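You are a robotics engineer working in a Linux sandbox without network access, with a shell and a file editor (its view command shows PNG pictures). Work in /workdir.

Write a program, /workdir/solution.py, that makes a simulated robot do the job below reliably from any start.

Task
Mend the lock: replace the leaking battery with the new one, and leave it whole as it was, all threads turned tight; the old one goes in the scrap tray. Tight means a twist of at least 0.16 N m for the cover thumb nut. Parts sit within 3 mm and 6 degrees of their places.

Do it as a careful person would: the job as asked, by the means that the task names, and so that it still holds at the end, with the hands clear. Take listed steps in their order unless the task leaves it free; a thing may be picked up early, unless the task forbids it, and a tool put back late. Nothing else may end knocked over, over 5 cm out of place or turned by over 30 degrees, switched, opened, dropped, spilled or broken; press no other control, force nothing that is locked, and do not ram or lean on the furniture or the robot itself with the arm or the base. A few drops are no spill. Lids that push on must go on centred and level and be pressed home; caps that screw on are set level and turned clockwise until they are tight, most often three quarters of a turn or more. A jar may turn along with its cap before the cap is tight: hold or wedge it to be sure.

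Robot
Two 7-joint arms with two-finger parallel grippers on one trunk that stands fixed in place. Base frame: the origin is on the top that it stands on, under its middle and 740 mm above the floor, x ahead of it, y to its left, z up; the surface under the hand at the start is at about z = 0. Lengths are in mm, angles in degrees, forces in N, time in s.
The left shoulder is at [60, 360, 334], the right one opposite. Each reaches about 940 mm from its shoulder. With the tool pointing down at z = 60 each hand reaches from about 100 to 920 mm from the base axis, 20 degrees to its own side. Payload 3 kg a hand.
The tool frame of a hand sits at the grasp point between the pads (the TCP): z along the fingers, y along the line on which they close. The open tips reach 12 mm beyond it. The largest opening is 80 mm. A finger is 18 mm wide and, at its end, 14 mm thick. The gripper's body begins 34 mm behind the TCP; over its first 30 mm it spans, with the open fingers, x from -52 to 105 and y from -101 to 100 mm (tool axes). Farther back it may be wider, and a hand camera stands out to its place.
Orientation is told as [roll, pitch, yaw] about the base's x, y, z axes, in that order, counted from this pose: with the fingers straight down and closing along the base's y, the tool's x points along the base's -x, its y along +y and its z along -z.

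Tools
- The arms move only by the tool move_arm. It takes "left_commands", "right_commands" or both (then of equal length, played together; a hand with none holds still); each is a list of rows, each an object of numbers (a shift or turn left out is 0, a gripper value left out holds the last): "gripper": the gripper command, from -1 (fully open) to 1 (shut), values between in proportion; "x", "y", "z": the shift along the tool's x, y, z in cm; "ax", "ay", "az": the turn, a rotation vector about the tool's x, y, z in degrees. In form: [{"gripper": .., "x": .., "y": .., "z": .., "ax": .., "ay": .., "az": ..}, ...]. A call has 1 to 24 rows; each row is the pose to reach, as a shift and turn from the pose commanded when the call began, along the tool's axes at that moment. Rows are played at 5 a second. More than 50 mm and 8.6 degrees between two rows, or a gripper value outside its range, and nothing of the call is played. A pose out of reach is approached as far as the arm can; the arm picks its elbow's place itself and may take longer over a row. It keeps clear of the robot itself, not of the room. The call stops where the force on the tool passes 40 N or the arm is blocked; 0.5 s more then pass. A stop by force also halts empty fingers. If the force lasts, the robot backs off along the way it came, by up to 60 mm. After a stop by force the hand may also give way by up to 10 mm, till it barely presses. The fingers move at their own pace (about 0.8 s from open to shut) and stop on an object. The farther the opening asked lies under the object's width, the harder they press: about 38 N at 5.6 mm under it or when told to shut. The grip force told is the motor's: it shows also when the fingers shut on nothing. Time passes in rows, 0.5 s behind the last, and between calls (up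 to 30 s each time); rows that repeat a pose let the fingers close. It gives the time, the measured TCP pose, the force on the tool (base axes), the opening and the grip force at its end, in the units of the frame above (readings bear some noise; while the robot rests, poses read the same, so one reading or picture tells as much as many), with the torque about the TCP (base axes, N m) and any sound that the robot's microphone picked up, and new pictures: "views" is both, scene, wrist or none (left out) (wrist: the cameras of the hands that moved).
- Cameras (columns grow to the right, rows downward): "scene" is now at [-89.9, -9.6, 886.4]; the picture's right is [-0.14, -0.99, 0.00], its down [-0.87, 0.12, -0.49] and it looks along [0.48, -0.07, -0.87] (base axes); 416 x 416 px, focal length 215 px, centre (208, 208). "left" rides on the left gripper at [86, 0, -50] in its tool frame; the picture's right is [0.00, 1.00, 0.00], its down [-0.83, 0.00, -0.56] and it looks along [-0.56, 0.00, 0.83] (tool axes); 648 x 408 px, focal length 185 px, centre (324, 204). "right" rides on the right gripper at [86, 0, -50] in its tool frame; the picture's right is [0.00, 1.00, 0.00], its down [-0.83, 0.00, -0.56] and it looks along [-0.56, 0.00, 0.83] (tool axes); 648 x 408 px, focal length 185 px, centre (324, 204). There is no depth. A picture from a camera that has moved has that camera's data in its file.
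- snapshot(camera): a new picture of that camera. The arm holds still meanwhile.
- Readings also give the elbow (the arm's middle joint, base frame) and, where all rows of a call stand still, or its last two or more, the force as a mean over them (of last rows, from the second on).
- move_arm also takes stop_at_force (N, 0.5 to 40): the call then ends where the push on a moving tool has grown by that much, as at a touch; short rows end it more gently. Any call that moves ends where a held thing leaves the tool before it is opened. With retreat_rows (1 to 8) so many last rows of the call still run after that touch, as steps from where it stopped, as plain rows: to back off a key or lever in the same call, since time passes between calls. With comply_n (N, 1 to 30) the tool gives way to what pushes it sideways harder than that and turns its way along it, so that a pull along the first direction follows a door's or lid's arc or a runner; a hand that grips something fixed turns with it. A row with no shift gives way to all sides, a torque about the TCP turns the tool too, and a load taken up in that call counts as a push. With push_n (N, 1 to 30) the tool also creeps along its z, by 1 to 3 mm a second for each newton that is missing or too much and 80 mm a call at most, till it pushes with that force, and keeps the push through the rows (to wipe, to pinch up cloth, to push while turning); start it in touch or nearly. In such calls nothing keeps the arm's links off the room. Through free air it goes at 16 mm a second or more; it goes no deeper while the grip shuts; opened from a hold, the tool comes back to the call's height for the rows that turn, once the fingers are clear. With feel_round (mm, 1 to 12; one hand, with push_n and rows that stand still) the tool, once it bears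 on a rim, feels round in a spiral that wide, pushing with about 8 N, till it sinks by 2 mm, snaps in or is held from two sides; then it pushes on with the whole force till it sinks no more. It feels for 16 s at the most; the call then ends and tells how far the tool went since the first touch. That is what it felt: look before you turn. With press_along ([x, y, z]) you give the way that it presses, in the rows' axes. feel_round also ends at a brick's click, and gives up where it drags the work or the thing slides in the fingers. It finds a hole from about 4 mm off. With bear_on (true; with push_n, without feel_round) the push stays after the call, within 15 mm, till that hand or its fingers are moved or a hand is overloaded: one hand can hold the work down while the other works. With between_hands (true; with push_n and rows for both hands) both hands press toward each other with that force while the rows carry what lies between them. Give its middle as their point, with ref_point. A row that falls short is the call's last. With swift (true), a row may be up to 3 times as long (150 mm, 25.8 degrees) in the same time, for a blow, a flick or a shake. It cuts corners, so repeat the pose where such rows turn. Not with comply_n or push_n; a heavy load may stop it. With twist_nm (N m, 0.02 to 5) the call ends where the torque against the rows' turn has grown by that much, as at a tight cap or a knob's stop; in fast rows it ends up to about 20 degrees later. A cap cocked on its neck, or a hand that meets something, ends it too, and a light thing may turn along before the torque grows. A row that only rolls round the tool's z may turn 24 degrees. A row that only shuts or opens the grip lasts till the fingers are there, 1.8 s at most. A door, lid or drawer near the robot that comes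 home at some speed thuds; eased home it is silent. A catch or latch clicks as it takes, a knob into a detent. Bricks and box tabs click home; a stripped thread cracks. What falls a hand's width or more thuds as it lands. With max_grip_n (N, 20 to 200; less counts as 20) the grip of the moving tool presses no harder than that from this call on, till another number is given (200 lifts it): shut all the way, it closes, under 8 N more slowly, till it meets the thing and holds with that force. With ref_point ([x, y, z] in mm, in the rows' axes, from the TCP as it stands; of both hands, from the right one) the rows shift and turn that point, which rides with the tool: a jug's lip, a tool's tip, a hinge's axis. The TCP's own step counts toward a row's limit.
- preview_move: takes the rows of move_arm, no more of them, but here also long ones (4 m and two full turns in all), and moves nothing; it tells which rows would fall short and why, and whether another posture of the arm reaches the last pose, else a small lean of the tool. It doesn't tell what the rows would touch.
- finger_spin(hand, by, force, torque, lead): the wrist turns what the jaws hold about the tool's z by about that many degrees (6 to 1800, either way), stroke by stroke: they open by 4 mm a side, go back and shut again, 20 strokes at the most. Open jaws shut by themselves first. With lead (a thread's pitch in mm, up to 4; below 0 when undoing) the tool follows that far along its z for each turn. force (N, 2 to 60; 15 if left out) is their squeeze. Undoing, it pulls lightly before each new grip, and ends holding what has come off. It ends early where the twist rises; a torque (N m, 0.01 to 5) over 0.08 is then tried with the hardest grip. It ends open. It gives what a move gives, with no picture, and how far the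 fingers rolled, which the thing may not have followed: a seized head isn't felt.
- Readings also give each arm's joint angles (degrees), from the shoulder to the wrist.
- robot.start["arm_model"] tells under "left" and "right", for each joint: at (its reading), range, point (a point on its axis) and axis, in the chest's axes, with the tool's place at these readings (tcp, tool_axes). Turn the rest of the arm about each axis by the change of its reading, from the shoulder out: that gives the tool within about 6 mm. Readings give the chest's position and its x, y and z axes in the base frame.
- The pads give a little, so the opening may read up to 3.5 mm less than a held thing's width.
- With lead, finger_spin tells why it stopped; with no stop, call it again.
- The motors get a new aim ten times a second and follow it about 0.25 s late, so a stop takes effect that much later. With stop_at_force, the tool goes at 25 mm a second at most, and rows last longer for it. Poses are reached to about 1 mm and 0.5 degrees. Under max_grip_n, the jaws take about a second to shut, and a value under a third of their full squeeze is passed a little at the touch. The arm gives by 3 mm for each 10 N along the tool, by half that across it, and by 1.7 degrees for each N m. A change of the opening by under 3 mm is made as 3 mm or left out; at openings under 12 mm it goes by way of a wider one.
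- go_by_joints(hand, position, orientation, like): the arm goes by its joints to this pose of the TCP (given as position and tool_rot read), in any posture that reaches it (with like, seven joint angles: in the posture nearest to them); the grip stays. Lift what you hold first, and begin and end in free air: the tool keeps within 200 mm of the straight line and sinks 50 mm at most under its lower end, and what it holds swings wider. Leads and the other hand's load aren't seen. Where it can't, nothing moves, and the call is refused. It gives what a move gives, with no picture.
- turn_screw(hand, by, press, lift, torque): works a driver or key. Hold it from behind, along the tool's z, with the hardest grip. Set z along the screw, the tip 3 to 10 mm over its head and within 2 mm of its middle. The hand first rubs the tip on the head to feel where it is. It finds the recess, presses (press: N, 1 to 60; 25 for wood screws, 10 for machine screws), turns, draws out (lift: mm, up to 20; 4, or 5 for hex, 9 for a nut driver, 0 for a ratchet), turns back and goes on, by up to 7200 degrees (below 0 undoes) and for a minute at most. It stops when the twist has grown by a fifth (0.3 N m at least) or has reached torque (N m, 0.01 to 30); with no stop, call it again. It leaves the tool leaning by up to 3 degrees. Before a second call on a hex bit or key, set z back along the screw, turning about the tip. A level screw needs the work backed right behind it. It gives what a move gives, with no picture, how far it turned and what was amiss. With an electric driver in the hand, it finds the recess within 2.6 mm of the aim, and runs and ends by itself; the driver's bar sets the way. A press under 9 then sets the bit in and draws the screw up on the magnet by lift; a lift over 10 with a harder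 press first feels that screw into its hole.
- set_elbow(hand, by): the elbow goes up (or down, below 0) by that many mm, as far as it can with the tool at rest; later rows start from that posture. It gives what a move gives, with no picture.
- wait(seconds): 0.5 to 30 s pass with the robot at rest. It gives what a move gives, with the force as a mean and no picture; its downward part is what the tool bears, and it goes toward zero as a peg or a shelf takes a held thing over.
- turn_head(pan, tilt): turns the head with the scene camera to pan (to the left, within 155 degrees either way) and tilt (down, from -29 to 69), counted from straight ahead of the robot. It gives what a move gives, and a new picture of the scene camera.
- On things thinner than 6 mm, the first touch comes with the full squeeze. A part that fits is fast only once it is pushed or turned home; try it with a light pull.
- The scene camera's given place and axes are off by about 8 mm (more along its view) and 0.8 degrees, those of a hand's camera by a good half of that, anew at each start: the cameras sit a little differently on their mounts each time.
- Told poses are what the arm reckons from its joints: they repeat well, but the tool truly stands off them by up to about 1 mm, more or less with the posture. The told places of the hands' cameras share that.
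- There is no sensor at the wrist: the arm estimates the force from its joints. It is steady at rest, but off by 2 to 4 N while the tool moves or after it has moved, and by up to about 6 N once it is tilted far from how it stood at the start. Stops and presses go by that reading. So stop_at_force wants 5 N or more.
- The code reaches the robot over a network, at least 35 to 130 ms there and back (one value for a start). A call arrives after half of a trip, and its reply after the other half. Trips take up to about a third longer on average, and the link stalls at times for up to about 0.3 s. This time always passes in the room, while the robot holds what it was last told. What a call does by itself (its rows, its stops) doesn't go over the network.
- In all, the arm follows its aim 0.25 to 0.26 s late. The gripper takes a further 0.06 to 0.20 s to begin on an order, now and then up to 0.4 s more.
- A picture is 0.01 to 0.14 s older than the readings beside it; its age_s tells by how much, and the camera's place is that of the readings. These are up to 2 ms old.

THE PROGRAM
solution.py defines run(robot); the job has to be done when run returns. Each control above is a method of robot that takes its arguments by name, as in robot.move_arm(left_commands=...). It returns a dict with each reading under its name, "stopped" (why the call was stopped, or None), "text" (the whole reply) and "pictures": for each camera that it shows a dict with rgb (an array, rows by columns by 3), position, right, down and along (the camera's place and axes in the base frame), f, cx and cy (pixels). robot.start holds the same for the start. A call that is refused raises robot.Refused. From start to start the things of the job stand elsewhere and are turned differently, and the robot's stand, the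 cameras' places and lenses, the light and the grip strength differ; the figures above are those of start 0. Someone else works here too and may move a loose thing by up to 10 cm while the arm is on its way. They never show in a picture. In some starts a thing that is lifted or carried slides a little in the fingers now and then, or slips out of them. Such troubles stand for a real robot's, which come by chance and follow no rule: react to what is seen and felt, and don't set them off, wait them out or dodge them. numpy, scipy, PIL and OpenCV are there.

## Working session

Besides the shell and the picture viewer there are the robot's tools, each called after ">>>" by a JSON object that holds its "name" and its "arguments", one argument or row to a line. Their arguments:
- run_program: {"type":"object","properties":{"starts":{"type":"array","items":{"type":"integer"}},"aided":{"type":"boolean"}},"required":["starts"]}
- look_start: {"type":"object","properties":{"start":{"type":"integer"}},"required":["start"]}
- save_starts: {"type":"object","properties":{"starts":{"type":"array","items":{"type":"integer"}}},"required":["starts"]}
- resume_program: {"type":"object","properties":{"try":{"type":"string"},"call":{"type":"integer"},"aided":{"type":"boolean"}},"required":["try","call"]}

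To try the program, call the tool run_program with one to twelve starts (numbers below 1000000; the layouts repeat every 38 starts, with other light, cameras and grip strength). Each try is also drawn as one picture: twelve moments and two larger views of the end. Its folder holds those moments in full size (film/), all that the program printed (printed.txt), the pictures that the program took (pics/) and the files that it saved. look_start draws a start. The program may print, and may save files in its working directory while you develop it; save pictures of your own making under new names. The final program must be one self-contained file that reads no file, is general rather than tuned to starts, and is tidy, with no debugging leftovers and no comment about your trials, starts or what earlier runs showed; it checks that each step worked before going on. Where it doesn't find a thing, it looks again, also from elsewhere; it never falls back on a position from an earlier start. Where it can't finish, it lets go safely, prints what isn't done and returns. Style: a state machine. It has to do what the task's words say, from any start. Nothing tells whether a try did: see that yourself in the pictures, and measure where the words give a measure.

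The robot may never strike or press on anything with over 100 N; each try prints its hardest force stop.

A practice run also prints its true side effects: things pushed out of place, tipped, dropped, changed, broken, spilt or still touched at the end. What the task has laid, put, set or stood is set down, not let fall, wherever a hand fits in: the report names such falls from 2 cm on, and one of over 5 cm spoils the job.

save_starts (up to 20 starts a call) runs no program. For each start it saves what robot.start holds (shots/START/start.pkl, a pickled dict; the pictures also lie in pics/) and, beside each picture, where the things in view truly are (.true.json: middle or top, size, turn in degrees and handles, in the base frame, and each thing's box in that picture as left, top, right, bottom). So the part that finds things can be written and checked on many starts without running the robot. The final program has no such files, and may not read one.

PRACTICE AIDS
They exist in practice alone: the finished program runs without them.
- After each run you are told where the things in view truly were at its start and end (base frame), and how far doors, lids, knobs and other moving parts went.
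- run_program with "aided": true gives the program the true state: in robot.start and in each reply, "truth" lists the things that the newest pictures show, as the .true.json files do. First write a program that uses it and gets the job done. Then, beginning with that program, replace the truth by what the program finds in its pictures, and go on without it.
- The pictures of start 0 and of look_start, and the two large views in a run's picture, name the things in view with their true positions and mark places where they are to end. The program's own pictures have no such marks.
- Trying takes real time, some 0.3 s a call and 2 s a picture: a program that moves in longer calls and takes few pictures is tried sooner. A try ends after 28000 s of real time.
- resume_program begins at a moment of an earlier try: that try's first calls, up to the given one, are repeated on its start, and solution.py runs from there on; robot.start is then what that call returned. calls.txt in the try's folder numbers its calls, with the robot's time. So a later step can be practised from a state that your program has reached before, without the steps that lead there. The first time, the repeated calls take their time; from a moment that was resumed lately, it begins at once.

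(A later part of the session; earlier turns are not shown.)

View /workdir/runs/038_start119/film.png

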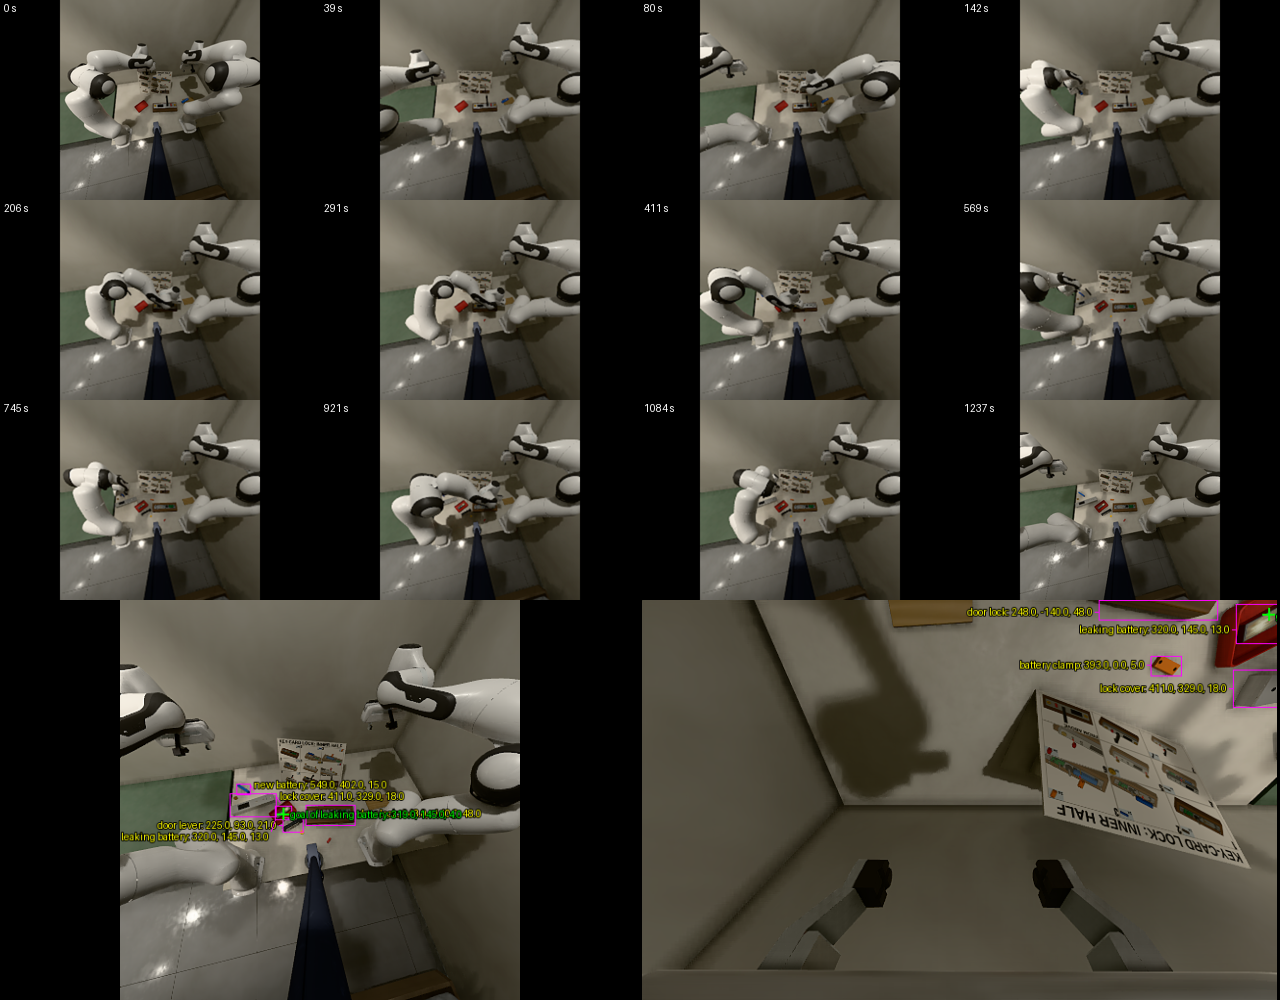

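View /workdir/runs/038_start124/film.png

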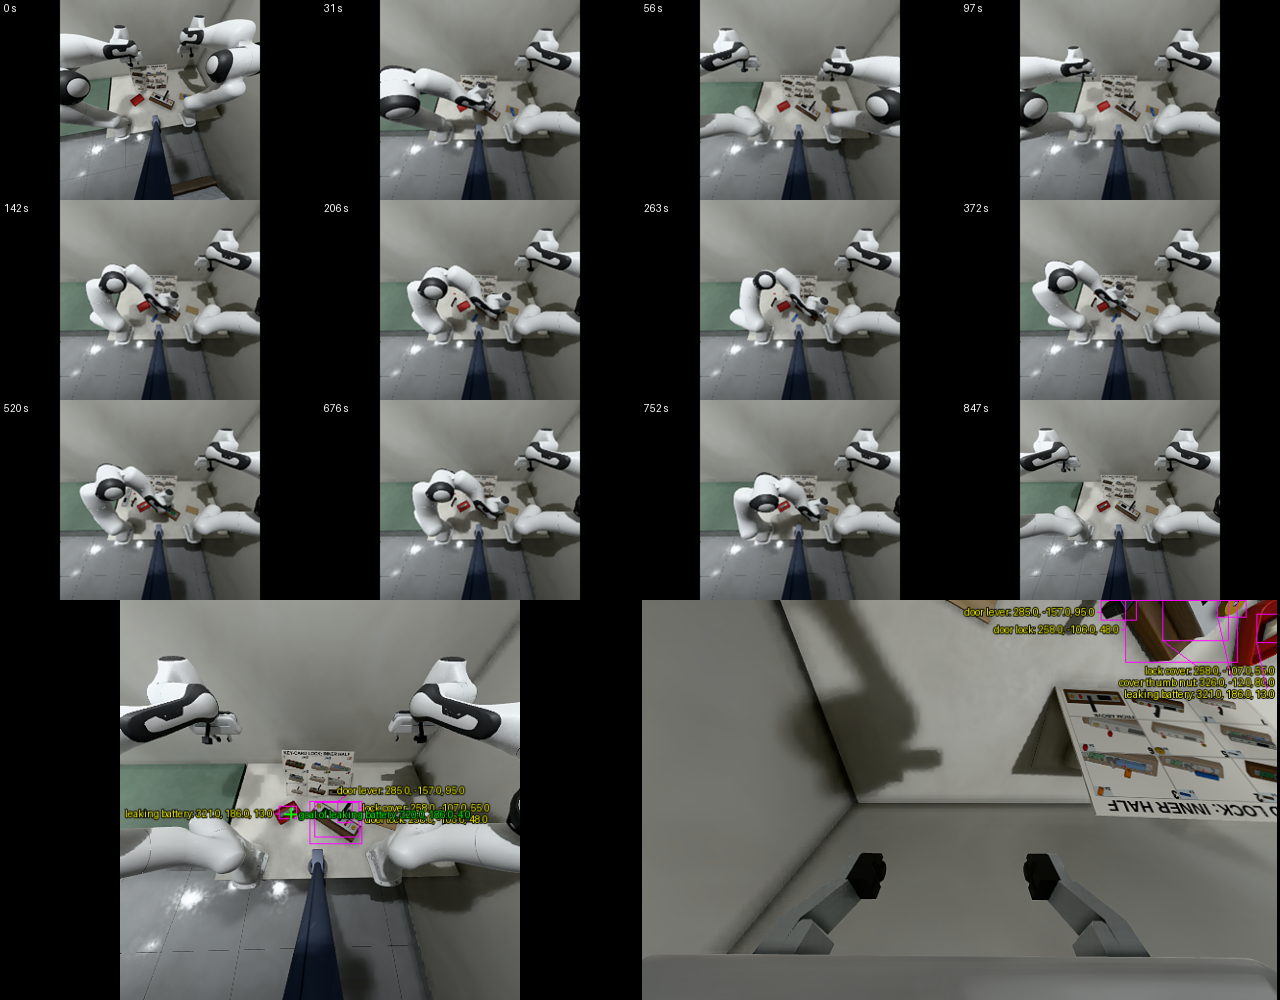

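```bash
cd /workdir && cp solution.py old/solution_038.py && ls runs/038_start119 && ls runs/038_start119/pics | wc -l && sed -n 520,1130p solution.py
```

```text
calls.txt
film
film.png
pics
printed.txt
solution.py
288
    """Moves a frame by random steps that get smaller to where the marks show best; returns (score, frame)."""
    chance = np.random.default_rng(0)
    for size in (1, 1, 0.6, 0.6, 0.3, 0.3):
        steps = chance.normal(size=(150, 6)) * np.multiply(doubt, size) * (np.arange(150) > 0)[:, None]
        poses = np.repeat(pose[None], len(steps), 0)
        poses[:, :3, :3] = Rotation.from_rotvec(steps[:, 3:], degrees=True).as_matrix() @ pose[:3, :3]
        poses[:, :3, 3] += steps[:, :3]
        scores = likeness(views, marks, poses)
        pose = poses[np.argmax(scores)]
    return scores.max(), pose


def search(views, marks, rests, area, yaws, count=3):
    """Tries a thing at all places of the area (x and y range) and at all yaws; returns the best (score, frame)."""
    best = []
    for rest in rests:
        top = apply(rest, marks[0].top)
        anchor, sides = top.mean(0), np.ptp(top[:, :2], axis=0)
        spots = lattice(*(np.arange(*span, np.clip(sides.min() / 5, 5, 14)) for span in area), [anchor[2]])
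        seen = np.array([view.shows(spots) for view in views])
        near = np.array([view.sample(view.spread(marks[0].colour, spots.mean(0), sides.min()), spots)
                         for view in views])
        turns = np.arange(*yaws, np.clip(900 / sides.max(), 6, 20))
        pairs = lattice(np.flatnonzero((seen & (near > 0.5)).any(0)), range(len(turns))).astype(int)
        rotations, scores = np.array([turn(yaw=yaw).T for yaw in turns]), np.zeros(len(pairs))
        for mark in marks:
            offsets, whole = (apply(rest, mark.points) - anchor) @ rotations, np.ones(len(mark.points), bool)
            for batch in np.array_split(np.arange(len(pairs)), len(pairs) // 4000 + 1):
                rows, columns = pairs[batch].T
                for view, share in zip(views, seen / (seen.sum(0) + 0.3 * (len(views) - seen.sum(0)))):
                    scores[batch] += share[rows] * mark.score(view, spots[rows, None] + offsets[columns], whole)
            kept = np.argsort(-scores)[:6000]
            pairs, scores = pairs[kept], scores[kept]
        for _ in range(count):
            if not len(scores) or scores[0] < 0.1 * len(marks):
                break
            places, angles = spots[pairs[:, 0]], turns[pairs[:, 1]]
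            best.append((scores[0] / len(marks), flat(*places[0], angles[0]) @ frame(-anchor) @ rest))
            kept = np.linalg.norm(places - places[0], axis=1) > sides.max() / 2
            kept |= np.abs(wrap(angles - angles[0], yaws[1] - yaws[0])) > 50
            pairs, scores = pairs[kept], scores[kept]
    return sorted(best, key=lambda pair: -pair[0])


# ---------------------------------------------------------------- moving

def eased(length, speed):
    """The shares of a way that are done after each row, with a gentle start and stop."""
    for count in itertools.count(1):
        rising = 14.0 * (np.arange(count) + 0.6)
        steps = np.minimum(speed, np.minimum(rising, rising[::-1]))
        if steps.sum() >= length:
            return np.cumsum(steps) / steps.sum()


class Arm:
    """One arm and its camera. aim is the pose that it is commanded to, pose the measured one."""
    SPAN = (250.0, 695.0)       # from the shoulder to the wrist, with the elbow well inside its range
    LENGTH = 207.0              # from the wrist to the grasp point
    LOWEST = 185.0              # the wrist's height at which the forearm clears the lock
    HOVER = 70.0                # how far over a part the hand stops to look
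    WRIST = (-157.0, 68.0)      # the last joint's range, well inside its ends
    PARKED = ((500, 420, 420), [50, -28, -48, 124, -20, 78, 8])
    READY = ((480, 300, 330), [5, -10, 0, 138, 0, 53, 0])
    GIVE = 0.36                 # along the tool, in mm for each N

    def __init__(self, robot, side):
        self.robot, self.side = robot, side
        self.sign = 1.0 if side == "left" else -1.0
        self.shoulder = np.array([60.0, 360.0 * self.sign, 334.0])
        self.mount, self.heard = None, ""
        self.read(robot.start)
        self.aim = self.pose

    def read(self, reply):
        self.opening, self.joints = reply[self.side + "_opening"], reply[self.side + "_joint angles"]
        self.pose = self.wound(np.r_[reply[self.side + "_position"], reply[self.side + "_tool_rot"]], self.joints[6])
        self.elbow = np.array(reply[self.side + "_elbow"])
        self.heard += " ".join(re.findall("heard:.*", reply["text"]))
        return reply

    def polar(self, position):
        x, y = position[..., 0] - self.shoulder[0], position[..., 1] - self.shoulder[1]
        return np.hypot(x, y), np.degrees(np.arctan2(y, x))

    def wrist(self, pose):
        """About where the last joint stands at a pose."""
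        return self.sign * (pose[..., 5] - self.polar(pose)[1])

    def strain(self, pose):
        return abs(self.wrist(pose) - sum(self.WRIST) / 2)

    def stretch(self, tool, shifts=np.zeros(3)):
        """For a tool frame, at each of many shifts: 0 well within reach, 300 at about its near, far or low end."""
        axis, excess = tool[:3, 2], []
        for length in (self.LENGTH, self.LENGTH + self.HOVER):
            top = shifts + tool[:3, 3] - length * axis - self.shoulder
            outward = (top * [1, 1, 0]) @ (np.eye(3) - np.outer(axis, axis))
            wrist = top - 88 * outward / np.linalg.norm(outward, axis=-1, keepdims=True)
            span, height = np.linalg.norm(wrist, axis=-1), wrist[..., 2] + self.shoulder[2]
            excess += [10 * (self.SPAN[0] - span), 15 * (span - self.SPAN[1]), 12 * (self.LOWEST - height)]
        return np.max(excess, 0).clip(0)

    def effort(self, tool, shifts):
        """Like stretch, but with the end of the last joint's range too."""
        azimuth = self.polar(shifts + tool[:3, 3])[1]
        strain = np.abs(wrap(self.sign * (tool_pose(tool)[5] - azimuth) - np.mean(self.WRIST)))
        return np.maximum(self.stretch(tool, shifts), 6 * (strain - 95))

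    def wound(self, pose, wrist=sum(WRIST) / 2):
        """The same pose, with the yaw that brings the last joint nearest to an angle."""
        return shifted(pose, yaw=self.sign * 360.0 * np.round((wrist - self.wrist(pose)) / 360.0))

    def pose_at(self, tool):
        return self.wound(tool_pose(tool))

    def sweep(self, goal, count, bulge=0.0):
        """Poses from the aim to a goal, round the shoulder."""
        shares = np.linspace(0, 1, count)
        poses = self.aim + np.outer(shares, goal - self.aim)
        radius, azimuth = (first + shares * (last - first) for first, last in zip(*map(self.polar, (self.aim, goal))))
        radius, azimuth = radius + bulge * np.sin(np.pi * shares), np.radians(azimuth)
        poses[:, :2] = self.shoulder[:2] + radius[:, None] * np.c_[np.cos(azimuth), np.sin(azimuth)]
        return poses

    def rows(self, poses):
        here, rows = inverse(tool_frame(self.aim)), []
        for pose in poses:
            step = here @ tool_frame(pose)
            spin, expected = Rotation.from_matrix(step[:3, :3]).as_rotvec(degrees=True), self.aim[5] - pose[5]
            if abs(expected) > 150 and spin[2] * expected < 0:
                spin *= 1 - 360.0 / np.linalg.norm(spin)
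            rows.append(dict(zip(("x", "y", "z", "ax", "ay", "az"), map(float, np.r_[step[:3, 3] / 10, spin]))))
        return rows

    def misses(self, poses):
        """The indices of those poses, taken in turn, that are out of reach."""
        text = self.robot.preview_move(**{self.side + "_commands": self.rows(poses)})["text"]
        return [int(row) - 1 for rows in re.findall(r"fall short: row ([\d, ]+)", text)
                for row in re.findall(r"\d+", rows)]

    def reaches(self, pose, hover=HOVER):
        """Tells whether the arm can come down to a pose from that far behind it."""
        above = backed(pose, hover)
        way = self.sweep(above, 7)[1:]
        way[:, 2] = max(250.0, above[2])
        return max(self.misses([*way, above, pose]), default=0) < len(way)

    def play(self, poses, openings=(), **options):
        """Plays a row for each pose; returns why the call ended early, or None."""
        rows, start = self.rows(poses), self.aim
        for index, opening in dict(openings).items():
            rows[index]["gripper"] = float(np.clip(1 - opening / 40, -1, 1))
        reply = self.read(self.robot.move_arm(**{self.side + "_commands": rows}, **options))
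        ended = reply["stopped"] or ("out of reach" if "out of reach" in reply["text"] else None)
        way = poses[-1] - start
        if "on the row's line" in reply["text"] and np.linalg.norm(way[:3]) > 0.5:
            self.aim = start + way * np.dot(self.pose[:3] - start[:3], way[:3]) / np.dot(way[:3], way[:3])
        else:
            self.aim = self.pose if ended else poses[-1]
        if "left the tool" in reply["text"]:
            raise Trouble("it slipped out of the fingers")
        return ended

    def follow(self, path, speed, opening=None, **options):
        """Moves through the poses of a path, by speed mm a row at most; returns why it ended early, or None."""
        path = np.vstack([self.aim, path])
        legs = np.diff(path, axis=0)
        lengths = np.maximum(np.linalg.norm(legs[:, :3], axis=1), np.linalg.norm(legs[:, 3:], axis=1) * speed / 7.8)
        marks = np.r_[0, np.cumsum(lengths + 1e-6)]
        calls = int(np.ceil(len(eased(marks[-1], speed)) / 21))
        for call in range(calls):
            stations = (call + eased(marks[-1] / calls, speed)) * marks[-1] / calls
            poses = np.array([np.interp(stations, marks, column) for column in path.T]).T
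            ended = self.play(poses, {} if opening is None else {0: opening}, **options)
            if ended:
                return ended
        return None

    def strays(self):
        off = np.abs(self.pose - self.aim)
        return off[:3].max() > 1.2 or off[3:].max() > 0.7

    def go(self, *path, speed=40.0, opening=None):
        """Moves through free air and comes to rest at the path's end."""
        ended = self.follow(path, speed, opening)
        if not ended and self.strays():
            self.wait()
        if (self.strays() or ended == "out of reach") and np.abs(self.pose - path[-1]).max() < 25:
            self.aim = self.pose
            ended = self.follow(path[-1], 15.0)
        if ended:
            raise (Trouble if ended == "out of reach" else Blocked)(f"the {self.side} arm stopped: {ended}")

    def back_off(self):
        """Backs along the tool; where the robot's own body is in the way, it goes ahead too."""
        try:
            self.go(backed(self.aim, self.HOVER), speed=25)
        except Trouble:
            self.go(backed(self.aim, self.HOVER) + [50, 0, 0, 0, 0, 0], speed=25)

    def touch(self, goal, slack=0.0, force=8.0):
        """Moves slowly toward a goal; tells whether it met something. Farther than slack from it, it makes sure."""
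        for _ in range(3):
            before = self.pose
            ended = self.follow(goal, 4.0, stop_at_force=force)
            if ended == "out of reach":
                raise Trouble(f"the {self.side} arm stopped: {ended}")
            if not ended or abs(self.pose[2] - goal[2]) < slack or abs(self.pose[2] - before[2]) < 1:
                break
        return bool(ended)

    def feel(self, width):
        """Presses lightly and feels round until what it holds sinks in."""
        self.play([self.aim] * 3, push_n=10, feel_round=width)
        self.aim = self.pose

    def press(self, force):
        """Presses down on what it touches, and eases off again."""
        self.play([shifted(self.aim, -force * self.GIVE * share) for share in (0.3, 0.6, 0.8, 1, 1, 1, 1, 0.5, 0.05)])

    def grip(self, opening, **options):
        self.play([self.aim], {0: opening}, **options)

    def wait(self):
        self.read(self.robot.wait(seconds=0.5))

    def posture(self, posture):
        """Goes by its joints. A way on which the hand would dip is refused, so it then begins higher."""
        (x, y, z), joints = posture
        for tries_left in (3, 2, 1, 0):
            try:
                self.read(self.robot.go_by_joints(hand=self.side, position=[x, y * self.sign, z],
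                                                  orientation=[0, 0, 0], like=joints))
                self.aim = self.pose
                return
            except self.robot.Refused:
                if not tries_left:
                    raise
                self.follow(shifted(self.aim, 80), 30.0)

    def unwind(self):
        """Where the elbow has swung aside: rises, away from the shoulder, and takes the ready posture again."""
        if abs(self.joints[2]) > 50:
            out = (self.aim[:2] - self.shoulder[:2]) * max(380 / self.polar(self.aim)[0] - 1, 0)
            self.follow(shifted(self.aim, 60), 30.0)
            self.follow(np.r_[self.aim[:2] + out, self.READY[0][2], self.aim[3:]], 30.0)
            self.posture(self.READY)

    def raise_elbow(self):
        """Brings the elbow up where it hangs aside, for then the forearm passes low beside the hand."""
        (radius, azimuth), ahead = self.polar(self.elbow), self.polar(backed(self.pose, self.LENGTH))[1]
        if radius * abs(np.sin(np.radians(azimuth - ahead))) > 60:
            self.read(self.robot.set_elbow(hand=self.side, by=100))

    def look(self):
        picture = self.robot.snapshot(camera=self.side)["pictures"][self.side]
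        hand = Shape(*HAND[:2], *fingers(self.opening)), tool_frame(self.pose)
        return View(picture, np.eye(4) if self.mount is None else self.mount, [hand])

    def roll_range(self):
        """The lowest and the highest yaw to which the hand can roll where it is."""
        ends = []
        for wrist in self.WRIST:
            span = self.sign * (wrist - self.wrist(self.aim))
            yaws = np.linspace(0, span, min(int(abs(span) / 10) + 2, 24))
            missed = self.misses([shifted(self.aim, yaw=yaw) for yaw in yaws])
            ends.append(self.aim[5] + (yaws[max(missed[0] - 1, 0)] - 5 * np.sign(span) if missed else span))
        return min(ends), max(ends)

    def roll_rows(self, start, yaw):
        return [shifted(start, yaw=step) for step in
                np.linspace(0, yaw - start[5], int(abs(yaw - start[5]) / 23) + 2)[1:]]


# ---------------------------------------------------------------- the room

class Room:
    """What is known of the things: it finds them in views, and plans on a map of their heights."""
    TABLE = ((60, 700), (-640, 480))
    PARKING = ((80, 640), (-450, 470))
    WALL = 670.0
    GIRTH = 110.0               # how far the wrist and the forearm's end stand out from the tool's axis
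    CORNER, CELL, CELLS = np.array([-150.0, -800.0]), 5.0, np.array([200, 300])

    def __init__(self):
        self.parts = make_parts()
        *self.outer, self.old, self.new = self.parts
        self.lever, self.knob, *self.nuts, self.cover, _ = self.outer
< truncated lines 298-367 >
...en from a picture of the whole table."""
        for thing, rest, yaws, least in ((self.lock, UPRIGHT, (-180, 180), 0.24),
                                         (self.leaflet, PAGE_REST, (-130, -50), 0.5),
                                         (self.tray, UPRIGHT, (0, 180), 0.7), (self.new, flat(z=8), (0, 180), 0.5)):
            if thing.pose is None:
                self.blind([view], thing)
                hits = search([view], self.marks(thing), [rest], self.TABLE, yaws)
                if hits and hits[0][0] > least:
                    thing.pose = hits[0][1] @ inverse(rest)
                    self.shunned += [(BOARD, thing.pose)] * (thing is self.new)

    def around(self, centre, radius):
        return [(max(middle - radius, low), min(middle + radius, high))
                for middle, (low, high) in zip(centre, self.TABLE)]

    def candidates(self, thing, views, area, known, rest=UPRIGHT):
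        """The likely frames of a thing that lies in a given way.

        These are its known one, a part's seat, and the best in an area, where those on the table count more.
        """
        thing.pose, marks = None, self.marks(thing, rest)
        self.blind(views, thing)
        rests = [flat(z=z) @ rest for z in ((3, 22, 42, 72) if thing in self.parts else (0,))]
        yaws = (0, thing.period if rest is UPRIGHT else max(thing.period, 180))
        hits = search(views, marks, rests, area, yaws, 4)
        if thing in self.parts:
            hits = [(score + 0.4 * (pose[2, 3] < rest[2, 3] + 10), *climb(views, marks, pose, (4, 4, 5, 7, 7, 4)))
                    for score, pose in hits if not self.buried(thing, pose, 24)]
        poses = [hit[-1] for hit in sorted(hits, key=lambda hit: -sum(hit[:-1]))]
        if rest is UPRIGHT:
            poses = [known, self.lock.pose @ thing.seat if thing in self.parts else None] + poses
        return [pose for pose in poses if pose is not None]

    def best(self, thing, known, fits):
        """Of (score, frame, ...) the best, or Nones. A thing has rather not moved, nor turned end for end."""
        def merit(found):
            score, pose = found[:2]
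            if known is None:
                return score
            turned = angle(pose, known) > 90 and thing is not self.lever
            return score - 0.1 * (distance(pose, known) > 6) - 0.1 * turned

        thing.pose, found = known, max(fits, key=merit, default=(0, None, None))
        return found[1:] if found[0] > 0.5 else (None, None)

    def calibrate(self, views, area):
        """Fits the lock and the camera's mount to views from all round it; returns both frames, or Nones."""
        lock, known, cameras, fits = self.lock, self.lock.pose, [view.camera for view in views], []
        for lock.pose in self.candidates(lock, views, area, known)[:3 * (len(views) > 1)]:
            for view, camera in zip(views, cameras):
                view.camera = camera
            mount = np.eye(4)
            for rounds in (rounds_for(self.looks(lock), (20, 12, 6))[:3], rounds_for(self.looks(lock), (4, 3))):
                self.blind(views, lock)
                lock.pose, change = fit(views, rounds, lock.pose, (20, 20, 0, 0, 0, 5), mount_doubt=(8, 8, 8, 1, 1, 1))
                mount = mount @ change
            fits.append((self.rate(lock, views, lock.pose), lock.pose, mount))
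        return self.best(lock, known, fits)

    def recognise(self, thing, views, area):
        """Looks for a thing in an area, in any slight tilt, and then toppled; returns its frame, or None."""
        known, fits = thing.pose, [(0, None)]
        for rest in thing.guises:
            poses = self.candidates(thing, views, area, known, rest)[:7 if rest is UPRIGHT else 4]
            fits += [self.tried(thing, views, pose) for pose in poses]
            score, pose = max(fits, key=lambda pair: pair[0])
            if score > 0.9:
                break
        for _ in range(2 if score > 0.3 and thing is self.lever else 0):
            score, pose = self.tried(thing, views, thing.shape.spun(pose, turn(yaw=180)))
            fits.append((score, pose))
        return self.best(thing, known, fits[1:])[0]

    def tried(self, thing, views, pose):
        """Fits a thing from a rough frame; returns (score, frame)."""
        thing.pose, doubt = pose, (10, 10, 15, 12, 12, 8) if thing in self.parts else (15, 15, 0, 0, 0, 8)
        for reaches in ((12, 8), (4, 2)):
            self.blind(views, thing)
            thing.pose = refine(views, self.looks(thing), thing.pose, doubt, reaches)
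        if thing in self.parts and self.buried(thing, thing.pose, 10):
            return 0, thing.pose
        return self.rate(thing, views, thing.pose) * (0.7 if self.floats(thing) else 1), thing.pose

    def buried(self, part, pose, depth):
        """Tells whether a frame puts a part that deep into the table, the block or the cover, or a nut on its twin."""
        twins, middle = [self.pose(nut) for nut in self.nuts if part in self.nuts and nut is not part], flat(z=9)
        if any(distance(pose @ middle, twin @ middle) < 18 for twin in twins):
            return True
        cores = [(Shape(box(280, 90, 0, 36)), self.lock.pose)]
        if part is not self.cover and self.cover.place in ("lock", "table"):
            cores.append((Shape(box(255, 44, 0, 36)), self.pose(self.cover)))
        return self.depth(self.heights(cores, 0), apply(pose, part.shape.filling)) > depth

    def floats(self, thing):
        """Tells whether a thing has nothing known under it to lie on."""
        return self.depth(self.heights(self.solids(thing), 5), apply(thing.pose, thing.shape.filling)) < -15

    def way_round(self, thing, pose, views):
        """Of the frames that give a thing the same outline, the one that its label, socket, foot or last frame tell."""
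        def merit(each):
            if thing is self.new:
                return -sum(view.sample(view.saturation, apply(each, LABEL)).mean() for view in views)
            sign = 0
            if thing is self.knob:
                sign = sum(hollow(view, each @ face) * side for view in views for face, side in KNOB_FACES)
            elif thing in self.nuts:
                ground = each @ inverse(thing.rest(each))
                sign = -0.1 * min(abs(ground[2, 3]), 5) - tilt(ground) / 50
            return sign - (tilt(each) if thing.pose is None else angle(each, thing.pose)) / 3000

        flips = (0, 180) if thing in (self.knob, *self.nuts) else (0,)
        yaws = np.arange(0, 360, 5 if thing in self.nuts else 180 if thing is self.new else thing.period)
        return max((thing.shape.spun(pose, turn(0, flip, yaw)) for flip in flips for yaw in yaws), key=merit)

    def settle(self, thing, pose, views):
        """Enters a thing that was found at a frame: which way round it is and what it lies on."""
        pose = self.way_round(thing, pose, views)
        thing.pose, thing.place, ground = pose, "loose", pose @ inverse(thing.rest(pose))
        if thing not in self.parts or (abs(ground[2, 3]) < 3.5 and tilt(ground) < 6):
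            thing.lay(pose)
        elif thing is self.old and np.all(np.abs(apply(inverse(self.tray.pose), pose[:3, 3])) < (35, 35, 12)):
            thing.place = "tray"
        elif self.seated(thing, pose):
            thing.place = "lock"
        if thing in self.parts:
            thing.fast &= thing.place == "lock"

    def seated(self, part, pose):
        off = inverse(self.lock.pose @ part.seat) @ pose
        turned = 0 if part in self.nuts else abs(wrap(heading(off), part.period))
        return np.linalg.norm(off[:3, 3]) < 3 and max(turned, tilt(off)) < 5

    def refit(self, thing, view):
        """Fits a thing near its known frame; returns (score, frame). The lock's far end tells the camera's dip too."""
        doubt, dip = (2, 0.3) if thing is self.lock else (5, 0)
        self.blind([view], thing)
        pose = refine([view], self.looks(thing), self.pose(thing), (doubt, doubt, 0, 0, 0, doubt * (thing.period > 45)),
                      mount_doubt=(0, 0, 0, dip, 0, 0))
        return self.rate(thing, [view], pose), pose

    def missed(self, thing, score, least):
        """Tells whether a score is too low for a thing to be there. Less is asked where it was missed and yet found."""
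        pose = self.pose(thing)
        if score >= least / (1 + sum(distance(pose, other) < 4 for other in thing.misses)):
            return False
        thing.misses += (pose,)
        return True

    def follow_up(self, thing, view):
        """Makes the frames of a thing and of what it is in more exact from a close view, or finds them astray."""
        base = {"lock": self.lock, "tray": self.tray}.get(thing.place)
        for each in (base, thing)[base is None:]:
            if self.hidden(each, view):
                continue
            score, pose = self.refit(each, view)
            if self.missed(each, score, 0.4) or (each.place == "lock" and distance(pose, self.pose(each)) > 4):
                thing.pose = self.pose(thing)
                thing.place = each.place = "astray"
                raise Trouble(f"the {each.name} is not where it should be")
            if score > 0.4:
                each.pose = pose

    def glance(self, view, without):
        """Checks the other things on the table that are in plain view; tells whether any has been moved."""
        moved = False
        for thing in (self.tray, *self.parts):
            if thing.place != "table" or thing is without or distance(view.camera, thing.pose) > 300:
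                continue
            self.blind([view], thing)
            if (view.shows(apply(thing.pose, thing.shape.filling)).mean() > 0.7
                    and self.rate(thing, [view], thing.pose) < 0.5
                    and self.missed(thing, self.refit(thing, view)[0], 0.3)):
                area = self.around(thing.pose[:2, 3], 160)
                hits = search([view], self.marks(thing), [UPRIGHT], area, (0, thing.period))
                self.shunned.append((thing.shape, thing.pose))
                thing.pose = next((pose for score, pose in hits if score > 0.35), thing.pose)
                thing.place, moved = "astray", True
        return moved

    # ---- planning

    def heights(self, solids, margin):
        grid = np.zeros(self.CELLS, np.float32)
        prisms = [apply(pose, corners) for shape, pose in solids for corners in shape.corners]
        for corners in sorted(prisms, key=lambda corners: corners[:, 2].max()):
            cells = np.rint((corners[:, :2] - self.CORNER) / self.CELL).astype(np.int32)
            cv2.fillConvexPoly(grid, cv2.convexHull(cells[:, ::-1].copy()), float(corners[:, 2].max()))
        size = 2 * round(margin / self.CELL) + 1
        return cv2.dilate(grid, cv2.getStructuringElement(cv2.MORPH_ELLIPSE, (size, size)))

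    def height_at(self, grid, points):
        cells = np.clip(np.rint((points[..., :2] - self.CORNER) / self.CELL), 0, self.CELLS - 1).astype(int)
        return grid[cells[..., 0], cells[..., 1]]

    def depth(self, grid, points):
        """How deep the points of a body lie under the map at the most."""
        return (self.height_at(grid, points) - points[..., 2]).max(-1)

    def past_wall(self, points):
        """How far points reach past where the wall may stand, which is at least behind all parts."""
        wall = max([self.WALL] + [part.pose[0, 3] + 10 for part in self.parts if part.place in ("table", "loose")])
        return max(points[..., 0].max() - wall, 0)

    def crowding(self, points):
        """How far the points of a body reach into the room that the wall and the robot's pillars need."""
        gaps = np.linalg.norm(points[:, None, :2] - [(0, 0), (60, 360), (60, -360)], axis=2) - (55, 100, 100)
        return max(-gaps.min(), 3 * self.past_wall(points))

    def hindrance(self, part, hand):
        """Another loose part that is in the way of the points of a hand, or None. It is not to be laid there again."""
        hand = hand[:-len(SIGHT)].clip([-np.inf, -np.inf, 0])
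        for other in self.parts:
            if other is not part and other.place in ("table", "loose"):
                if self.depth(self.heights([(other.shape, other.pose)], 0), hand) > 4:
                    self.shunned.append((other.shape, other.pose))
                    return other
        return None

    def cleared(self, pose):
        """The pose, raised as far as the open hand needs."""
        points = apply(tool_frame(pose), hand_points(80))
        return shifted(pose, max(self.depth(self.heights(self.solids(), 20), points) + 20, 0))

    def routes(self, arm, goal, opening, part, held, sag, lowest):
        """Paths to a goal, the best first. They pass over what is in the way, and else keep to the lowest height."""
        grid, paths = self.heights(self.solids(part), 15).clip(lowest - 15 - sag), []
        wide = self.heights(self.solids(part), self.GIRTH)
        load = np.zeros((1, 3)) if part is None else apply(held, part.shape.filling) + [0, 0, sag]
        body, way = np.r_[load, hand_points(opening)], np.abs(goal - arm.aim)
        length = np.linalg.norm(way[:2])
        for bulge in (0, 50, -50, 100, -100, 160, -160)[:7 if max(length, 2 * way[3:].max()) > 80 else 1]:
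            path = arm.sweep(goal, int((length + abs(bulge) + 2 * way[3:].max()) / 10) + 2, bulge)
            points = np.array([apply(tool_frame(pose), body) for pose in path])
            wrists = np.array([apply(tool_frame(pose), WRIST) for pose in path])
            needed = path[:, 2] + np.maximum(self.depth(grid, points), self.depth(wide, wrists)) + 15
            needed = np.maximum(needed, 0 if part else min(arm.aim[2], goal[2]))
            needed[[0, -1]] = np.maximum(needed[[0, -1]], [arm.aim[2], goal[2]])
            apart = np.abs(np.subtract.outer(*[np.arange(len(path))] * 2))
            path[:, 2] = (needed - 15 * np.maximum(apart - 1, 0)).max(1)
            cost = path[:, 2].mean() + 0.06 * abs(bulge) + max(arm.stretch(tool_frame(pose)) for pose in path) / 3
            cost += 1000 * self.height_at(self.pillars, points[:, :len(load)]).any() + 50 * self.past_wall(points)
            paths.append((cost, np.vstack([path, goal])))
        paths.sort(key=lambda pair: pair[0])
        return [path for cost, path in paths if cost < paths[0][0] + 400]

    def claims(self, part, arm):
        """The room that is kept for the fingers beside what is taken before a part, and for the cover."""
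        later = self.parts[self.parts.index(part) + 1:]
        claims = [(other, other.pose) for other in self.parts
                  if other.place == "loose" or (other.place == "table" and other in later)]
        if part is not self.cover and self.cover.place == "lock":
            claims += [(self.cover, spot) for spot in self.spots(self.cover, *[(arm, self.cover.grip)] * 2)[:1]]
        return [solid for other, pose in claims for solid in (
```

```bash
cd /workdir && sed -n 815,890p solution.py; echo .......; sed -n 1130,1200p solution.py
```

```text
    def next_move(self):
        """The part that is to be moved next, or None, and where it goes. The new battery is laid ready first."""
        if self.in_way:
            return self.in_way, "table"
        if self.old.place != "tray":
            part = next((part for part in (self.new, *self.outer) if part.place != "table"), self.old)
            return part, "tray" if part is self.old else "table"
        stack = [self.new, *self.outer[::-1]]
        return next((part for part in stack if not (part.place == "lock" and part.fast)), None), "lock"

    def pose(self, thing):
        if thing.place != "lock":
            return thing.pose
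        return None if self.lock.pose is None else self.lock.pose @ thing.seat

    def solids(self, *without):
        things = [thing for thing in (self.lock, self.tray, self.leaflet, *self.parts) if thing not in without]
        return [(thing.shape, self.pose(thing)) for thing in things if self.pose(thing) is not None]

    # ---- finding things in views

    def seated_looks(self, parts):
        return [(part.looks[0][0].placed(part.seat[0, 3], part.seat[2, 3]), part.looks[0][1])
                for part in parts if part.place == "lock"]

    def looks(self, thing):
        """The outlines to which a thing is fitted. The lock adds its nuts."""
        return thing.looks + (self.seated_looks(self.nuts) if thing is self.lock else [])

    def marks(self, thing, rest=UPRIGHT):
        """The patches by which a thing is known. The lock adds its outer parts or what they cover."""
        looks = thing.looks
        if thing is self.lock:
            looks = looks + self.seated_looks(self.outer) + [(CIRCUIT, "green")] * (self.cover.place != "lock")
        if thing is self.old:
            return [Crust()]
        return [Patch(corners, colour, rest) for shape, colour in looks if colour
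                for corners in shape.corners[:1 if rest is UPRIGHT else 3]]

    def rate(self, thing, views, pose):
        """How sure it is, from 0 to 1, that the views show a thing at a frame."""
        self.blind(views, thing)
        colouring = likeness(views, self.marks(thing, thing.rest(pose)), pose[None])[0]
        faint, plain = (-0.3, 0.2) if thing.looks[0][1] == "black" else (0, 0.3)
        return agreement(views, self.looks(thing), pose) * ramp(colouring, faint, plain)

    def blind(self, views, thing):
        """Lets all else that is known hide what lies behind it in the views."""
        without = [thing] + [nut for nut in self.nuts if thing is self.lock and nut.place == "lock"]
        blinds = self.solids(*without) + [(PILLARS, np.eye(4))]
        if thing is self.lock and thing.pose is not None:
            blinds.append((WORKS, thing.pose))
        for view in views:
            view.blinds = blinds

    def hidden(self, thing, view):
        """Tells whether too little of a thing shows in a view to judge by."""
        self.blind([view], thing)
        shown = sum(view.outline(shape, self.pose(thing))[0].sum() for shape, _ in self.looks(thing))
        return shown < (50 if thing is self.lock else 20)

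    def survey(self, view):
        """Takes the rough places of the things not yet seen from a picture of the whole table."""
        for thing, rest, yaws, least in ((self.lock, UPRIGHT, (-180, 180), 0.24),
                                         (self.leaflet, PAGE_REST, (-130, -50), 0.5),
                                         (self.tray, UPRIGHT, (0, 180), 0.7), (self.new, flat(z=8), (0, 180), 0.5)):
            if thing.pose is None:
                self.blind([view], thing)
                hits = search([view], self.marks(thing), [rest], self.TABLE, yaws)
                if hits and hits[0][0] > least:
                    thing.pose = hits[0][1] @ inverse(rest)
                    self.shunned += [(BOARD, thing.pose)] * (thing is self.new)

    def around(self, centre, radius):
        return [(max(middle - radius, low), min(middle + radius, high))
.......
        return [solid for other, pose in claims for solid in (
            (other.shape, pose), (Shape(box(30, other.opening + 60, 0, 40)), levelled(pose @ other.grip)))]

    def spots(self, part, layer, taker, rest=UPRIGHT, opening=0, claims=()):
        """Free places on the table to lay a part and to take it again, each by an (arm, grip); the best first."""
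        start, found = self.pose(part) @ inverse(rest), []
        solids = [*self.solids(part), *self.shunned, *claims]
        pillars, wide = self.heights([(PILLARS, np.eye(4))], 40), self.heights(self.solids(part), self.GIRTH)
        grids = {margin: np.maximum(self.heights(solids, margin), pillars) for margin in (5, 10, 20, 35)}
        spots = lattice(*(np.arange(*span, 15) for span in self.PARKING), [0])
        spots = spots[self.height_at(grids[5], spots) == 0]
        hand = hand_points(round(max(part.opening, opening)))
        body = np.vstack([part.shape.filling] + [apply(grip, hand) for _, grip in (layer, taker)])
        wrists = np.vstack([apply(grip, WRIST) for _, grip in (layer, taker)])
        for yaw in np.arange(-180, 180, 20):
            turned = flat(yaw=heading(start) + yaw) @ rest
            effort = sum(arm.effort(turned @ grip, spots) for arm, grip in (layer, taker))
            places, effort = spots[effort < 250], effort[effort < 250]
            points = places[:, None] + apply(turned, body)
            own, room = points[:, :len(part.shape.filling), :2], np.zeros(len(places))
            free = ((own > np.min(self.PARKING, 1)) & (own < np.max(self.PARKING, 1))).all((1, 2))
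            free &= (points[..., 0] < self.WALL).all(1)
            for margin, grid in grids.items():
                tops = self.height_at(grid, points[free])
                free[free] = ((tops == 0) | (tops < points[free][..., 2] - 4)).all(1)
                room += margin * free
            aside = places[:, 1] * (layer[0].sign + taker[0].sign)
            way = np.linalg.norm(places - start[:3, 3], axis=1)
            costs = (way - aside) / 4 + abs(yaw) / 2 + effort ** 2 / 100 - 5 * room + 1e6 * (room == 0)
            costs += (places[:, 0] - self.WALL + 160).clip(0)
            costs += 2 * self.depth(wide, places[:, None] + apply(turned, wrists)).clip(0)
            found += [(costs[i], frame(places[i]) @ turned) for i in np.argsort(costs)[:3] if room[i]]
        return [spot for _, spot in sorted(found, key=lambda pair: pair[0])]


# ---------------------------------------------------------------- the job

class State(Enum):
    SURVEY = "park the arms and look over the table with the head"
    PLAN = "choose the next move and the arm for it"
    FIND = "look for a thing from all round"
    REACH = "go over the part and look at it"
    GRASP = "take hold of it"
    UNSCREW = "undo a nut"
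    LIFT = "lift the part clear"
    LAY = "lay it on the table"
    DISCARD = "lay it in the scrap tray"
    SEAT = "put it in its place in the lock"
    FASTEN = "press it home or screw it tight"
    RELEASE = "let go and see that it is where it should be"
    RECOVER = "get clear after a trouble"
    GIVE_UP = "let go safely and say what is not done"
    DONE = "done"


@dataclass
class Grip:
    cost: float
    tool: np.ndarray            # the tool's frame in the part as that lies
    held: np.ndarray            # the part's frame in the tool once the fingers are shut
    width: float                # between the fingers then
    opening: float              # of the fingers on their way there
    square: bool                # held so, the part can go into its place
    rest: np.ndarray            # the frame in which it is set on the table
    tumbles: bool = False       # that is another way up than it lay


class Job:
    LOOKOUTS = ((330, -100), (420, 250), (380, -400))
    CARRY = 46.0                # just over the loose parts, which someone may have moved
```

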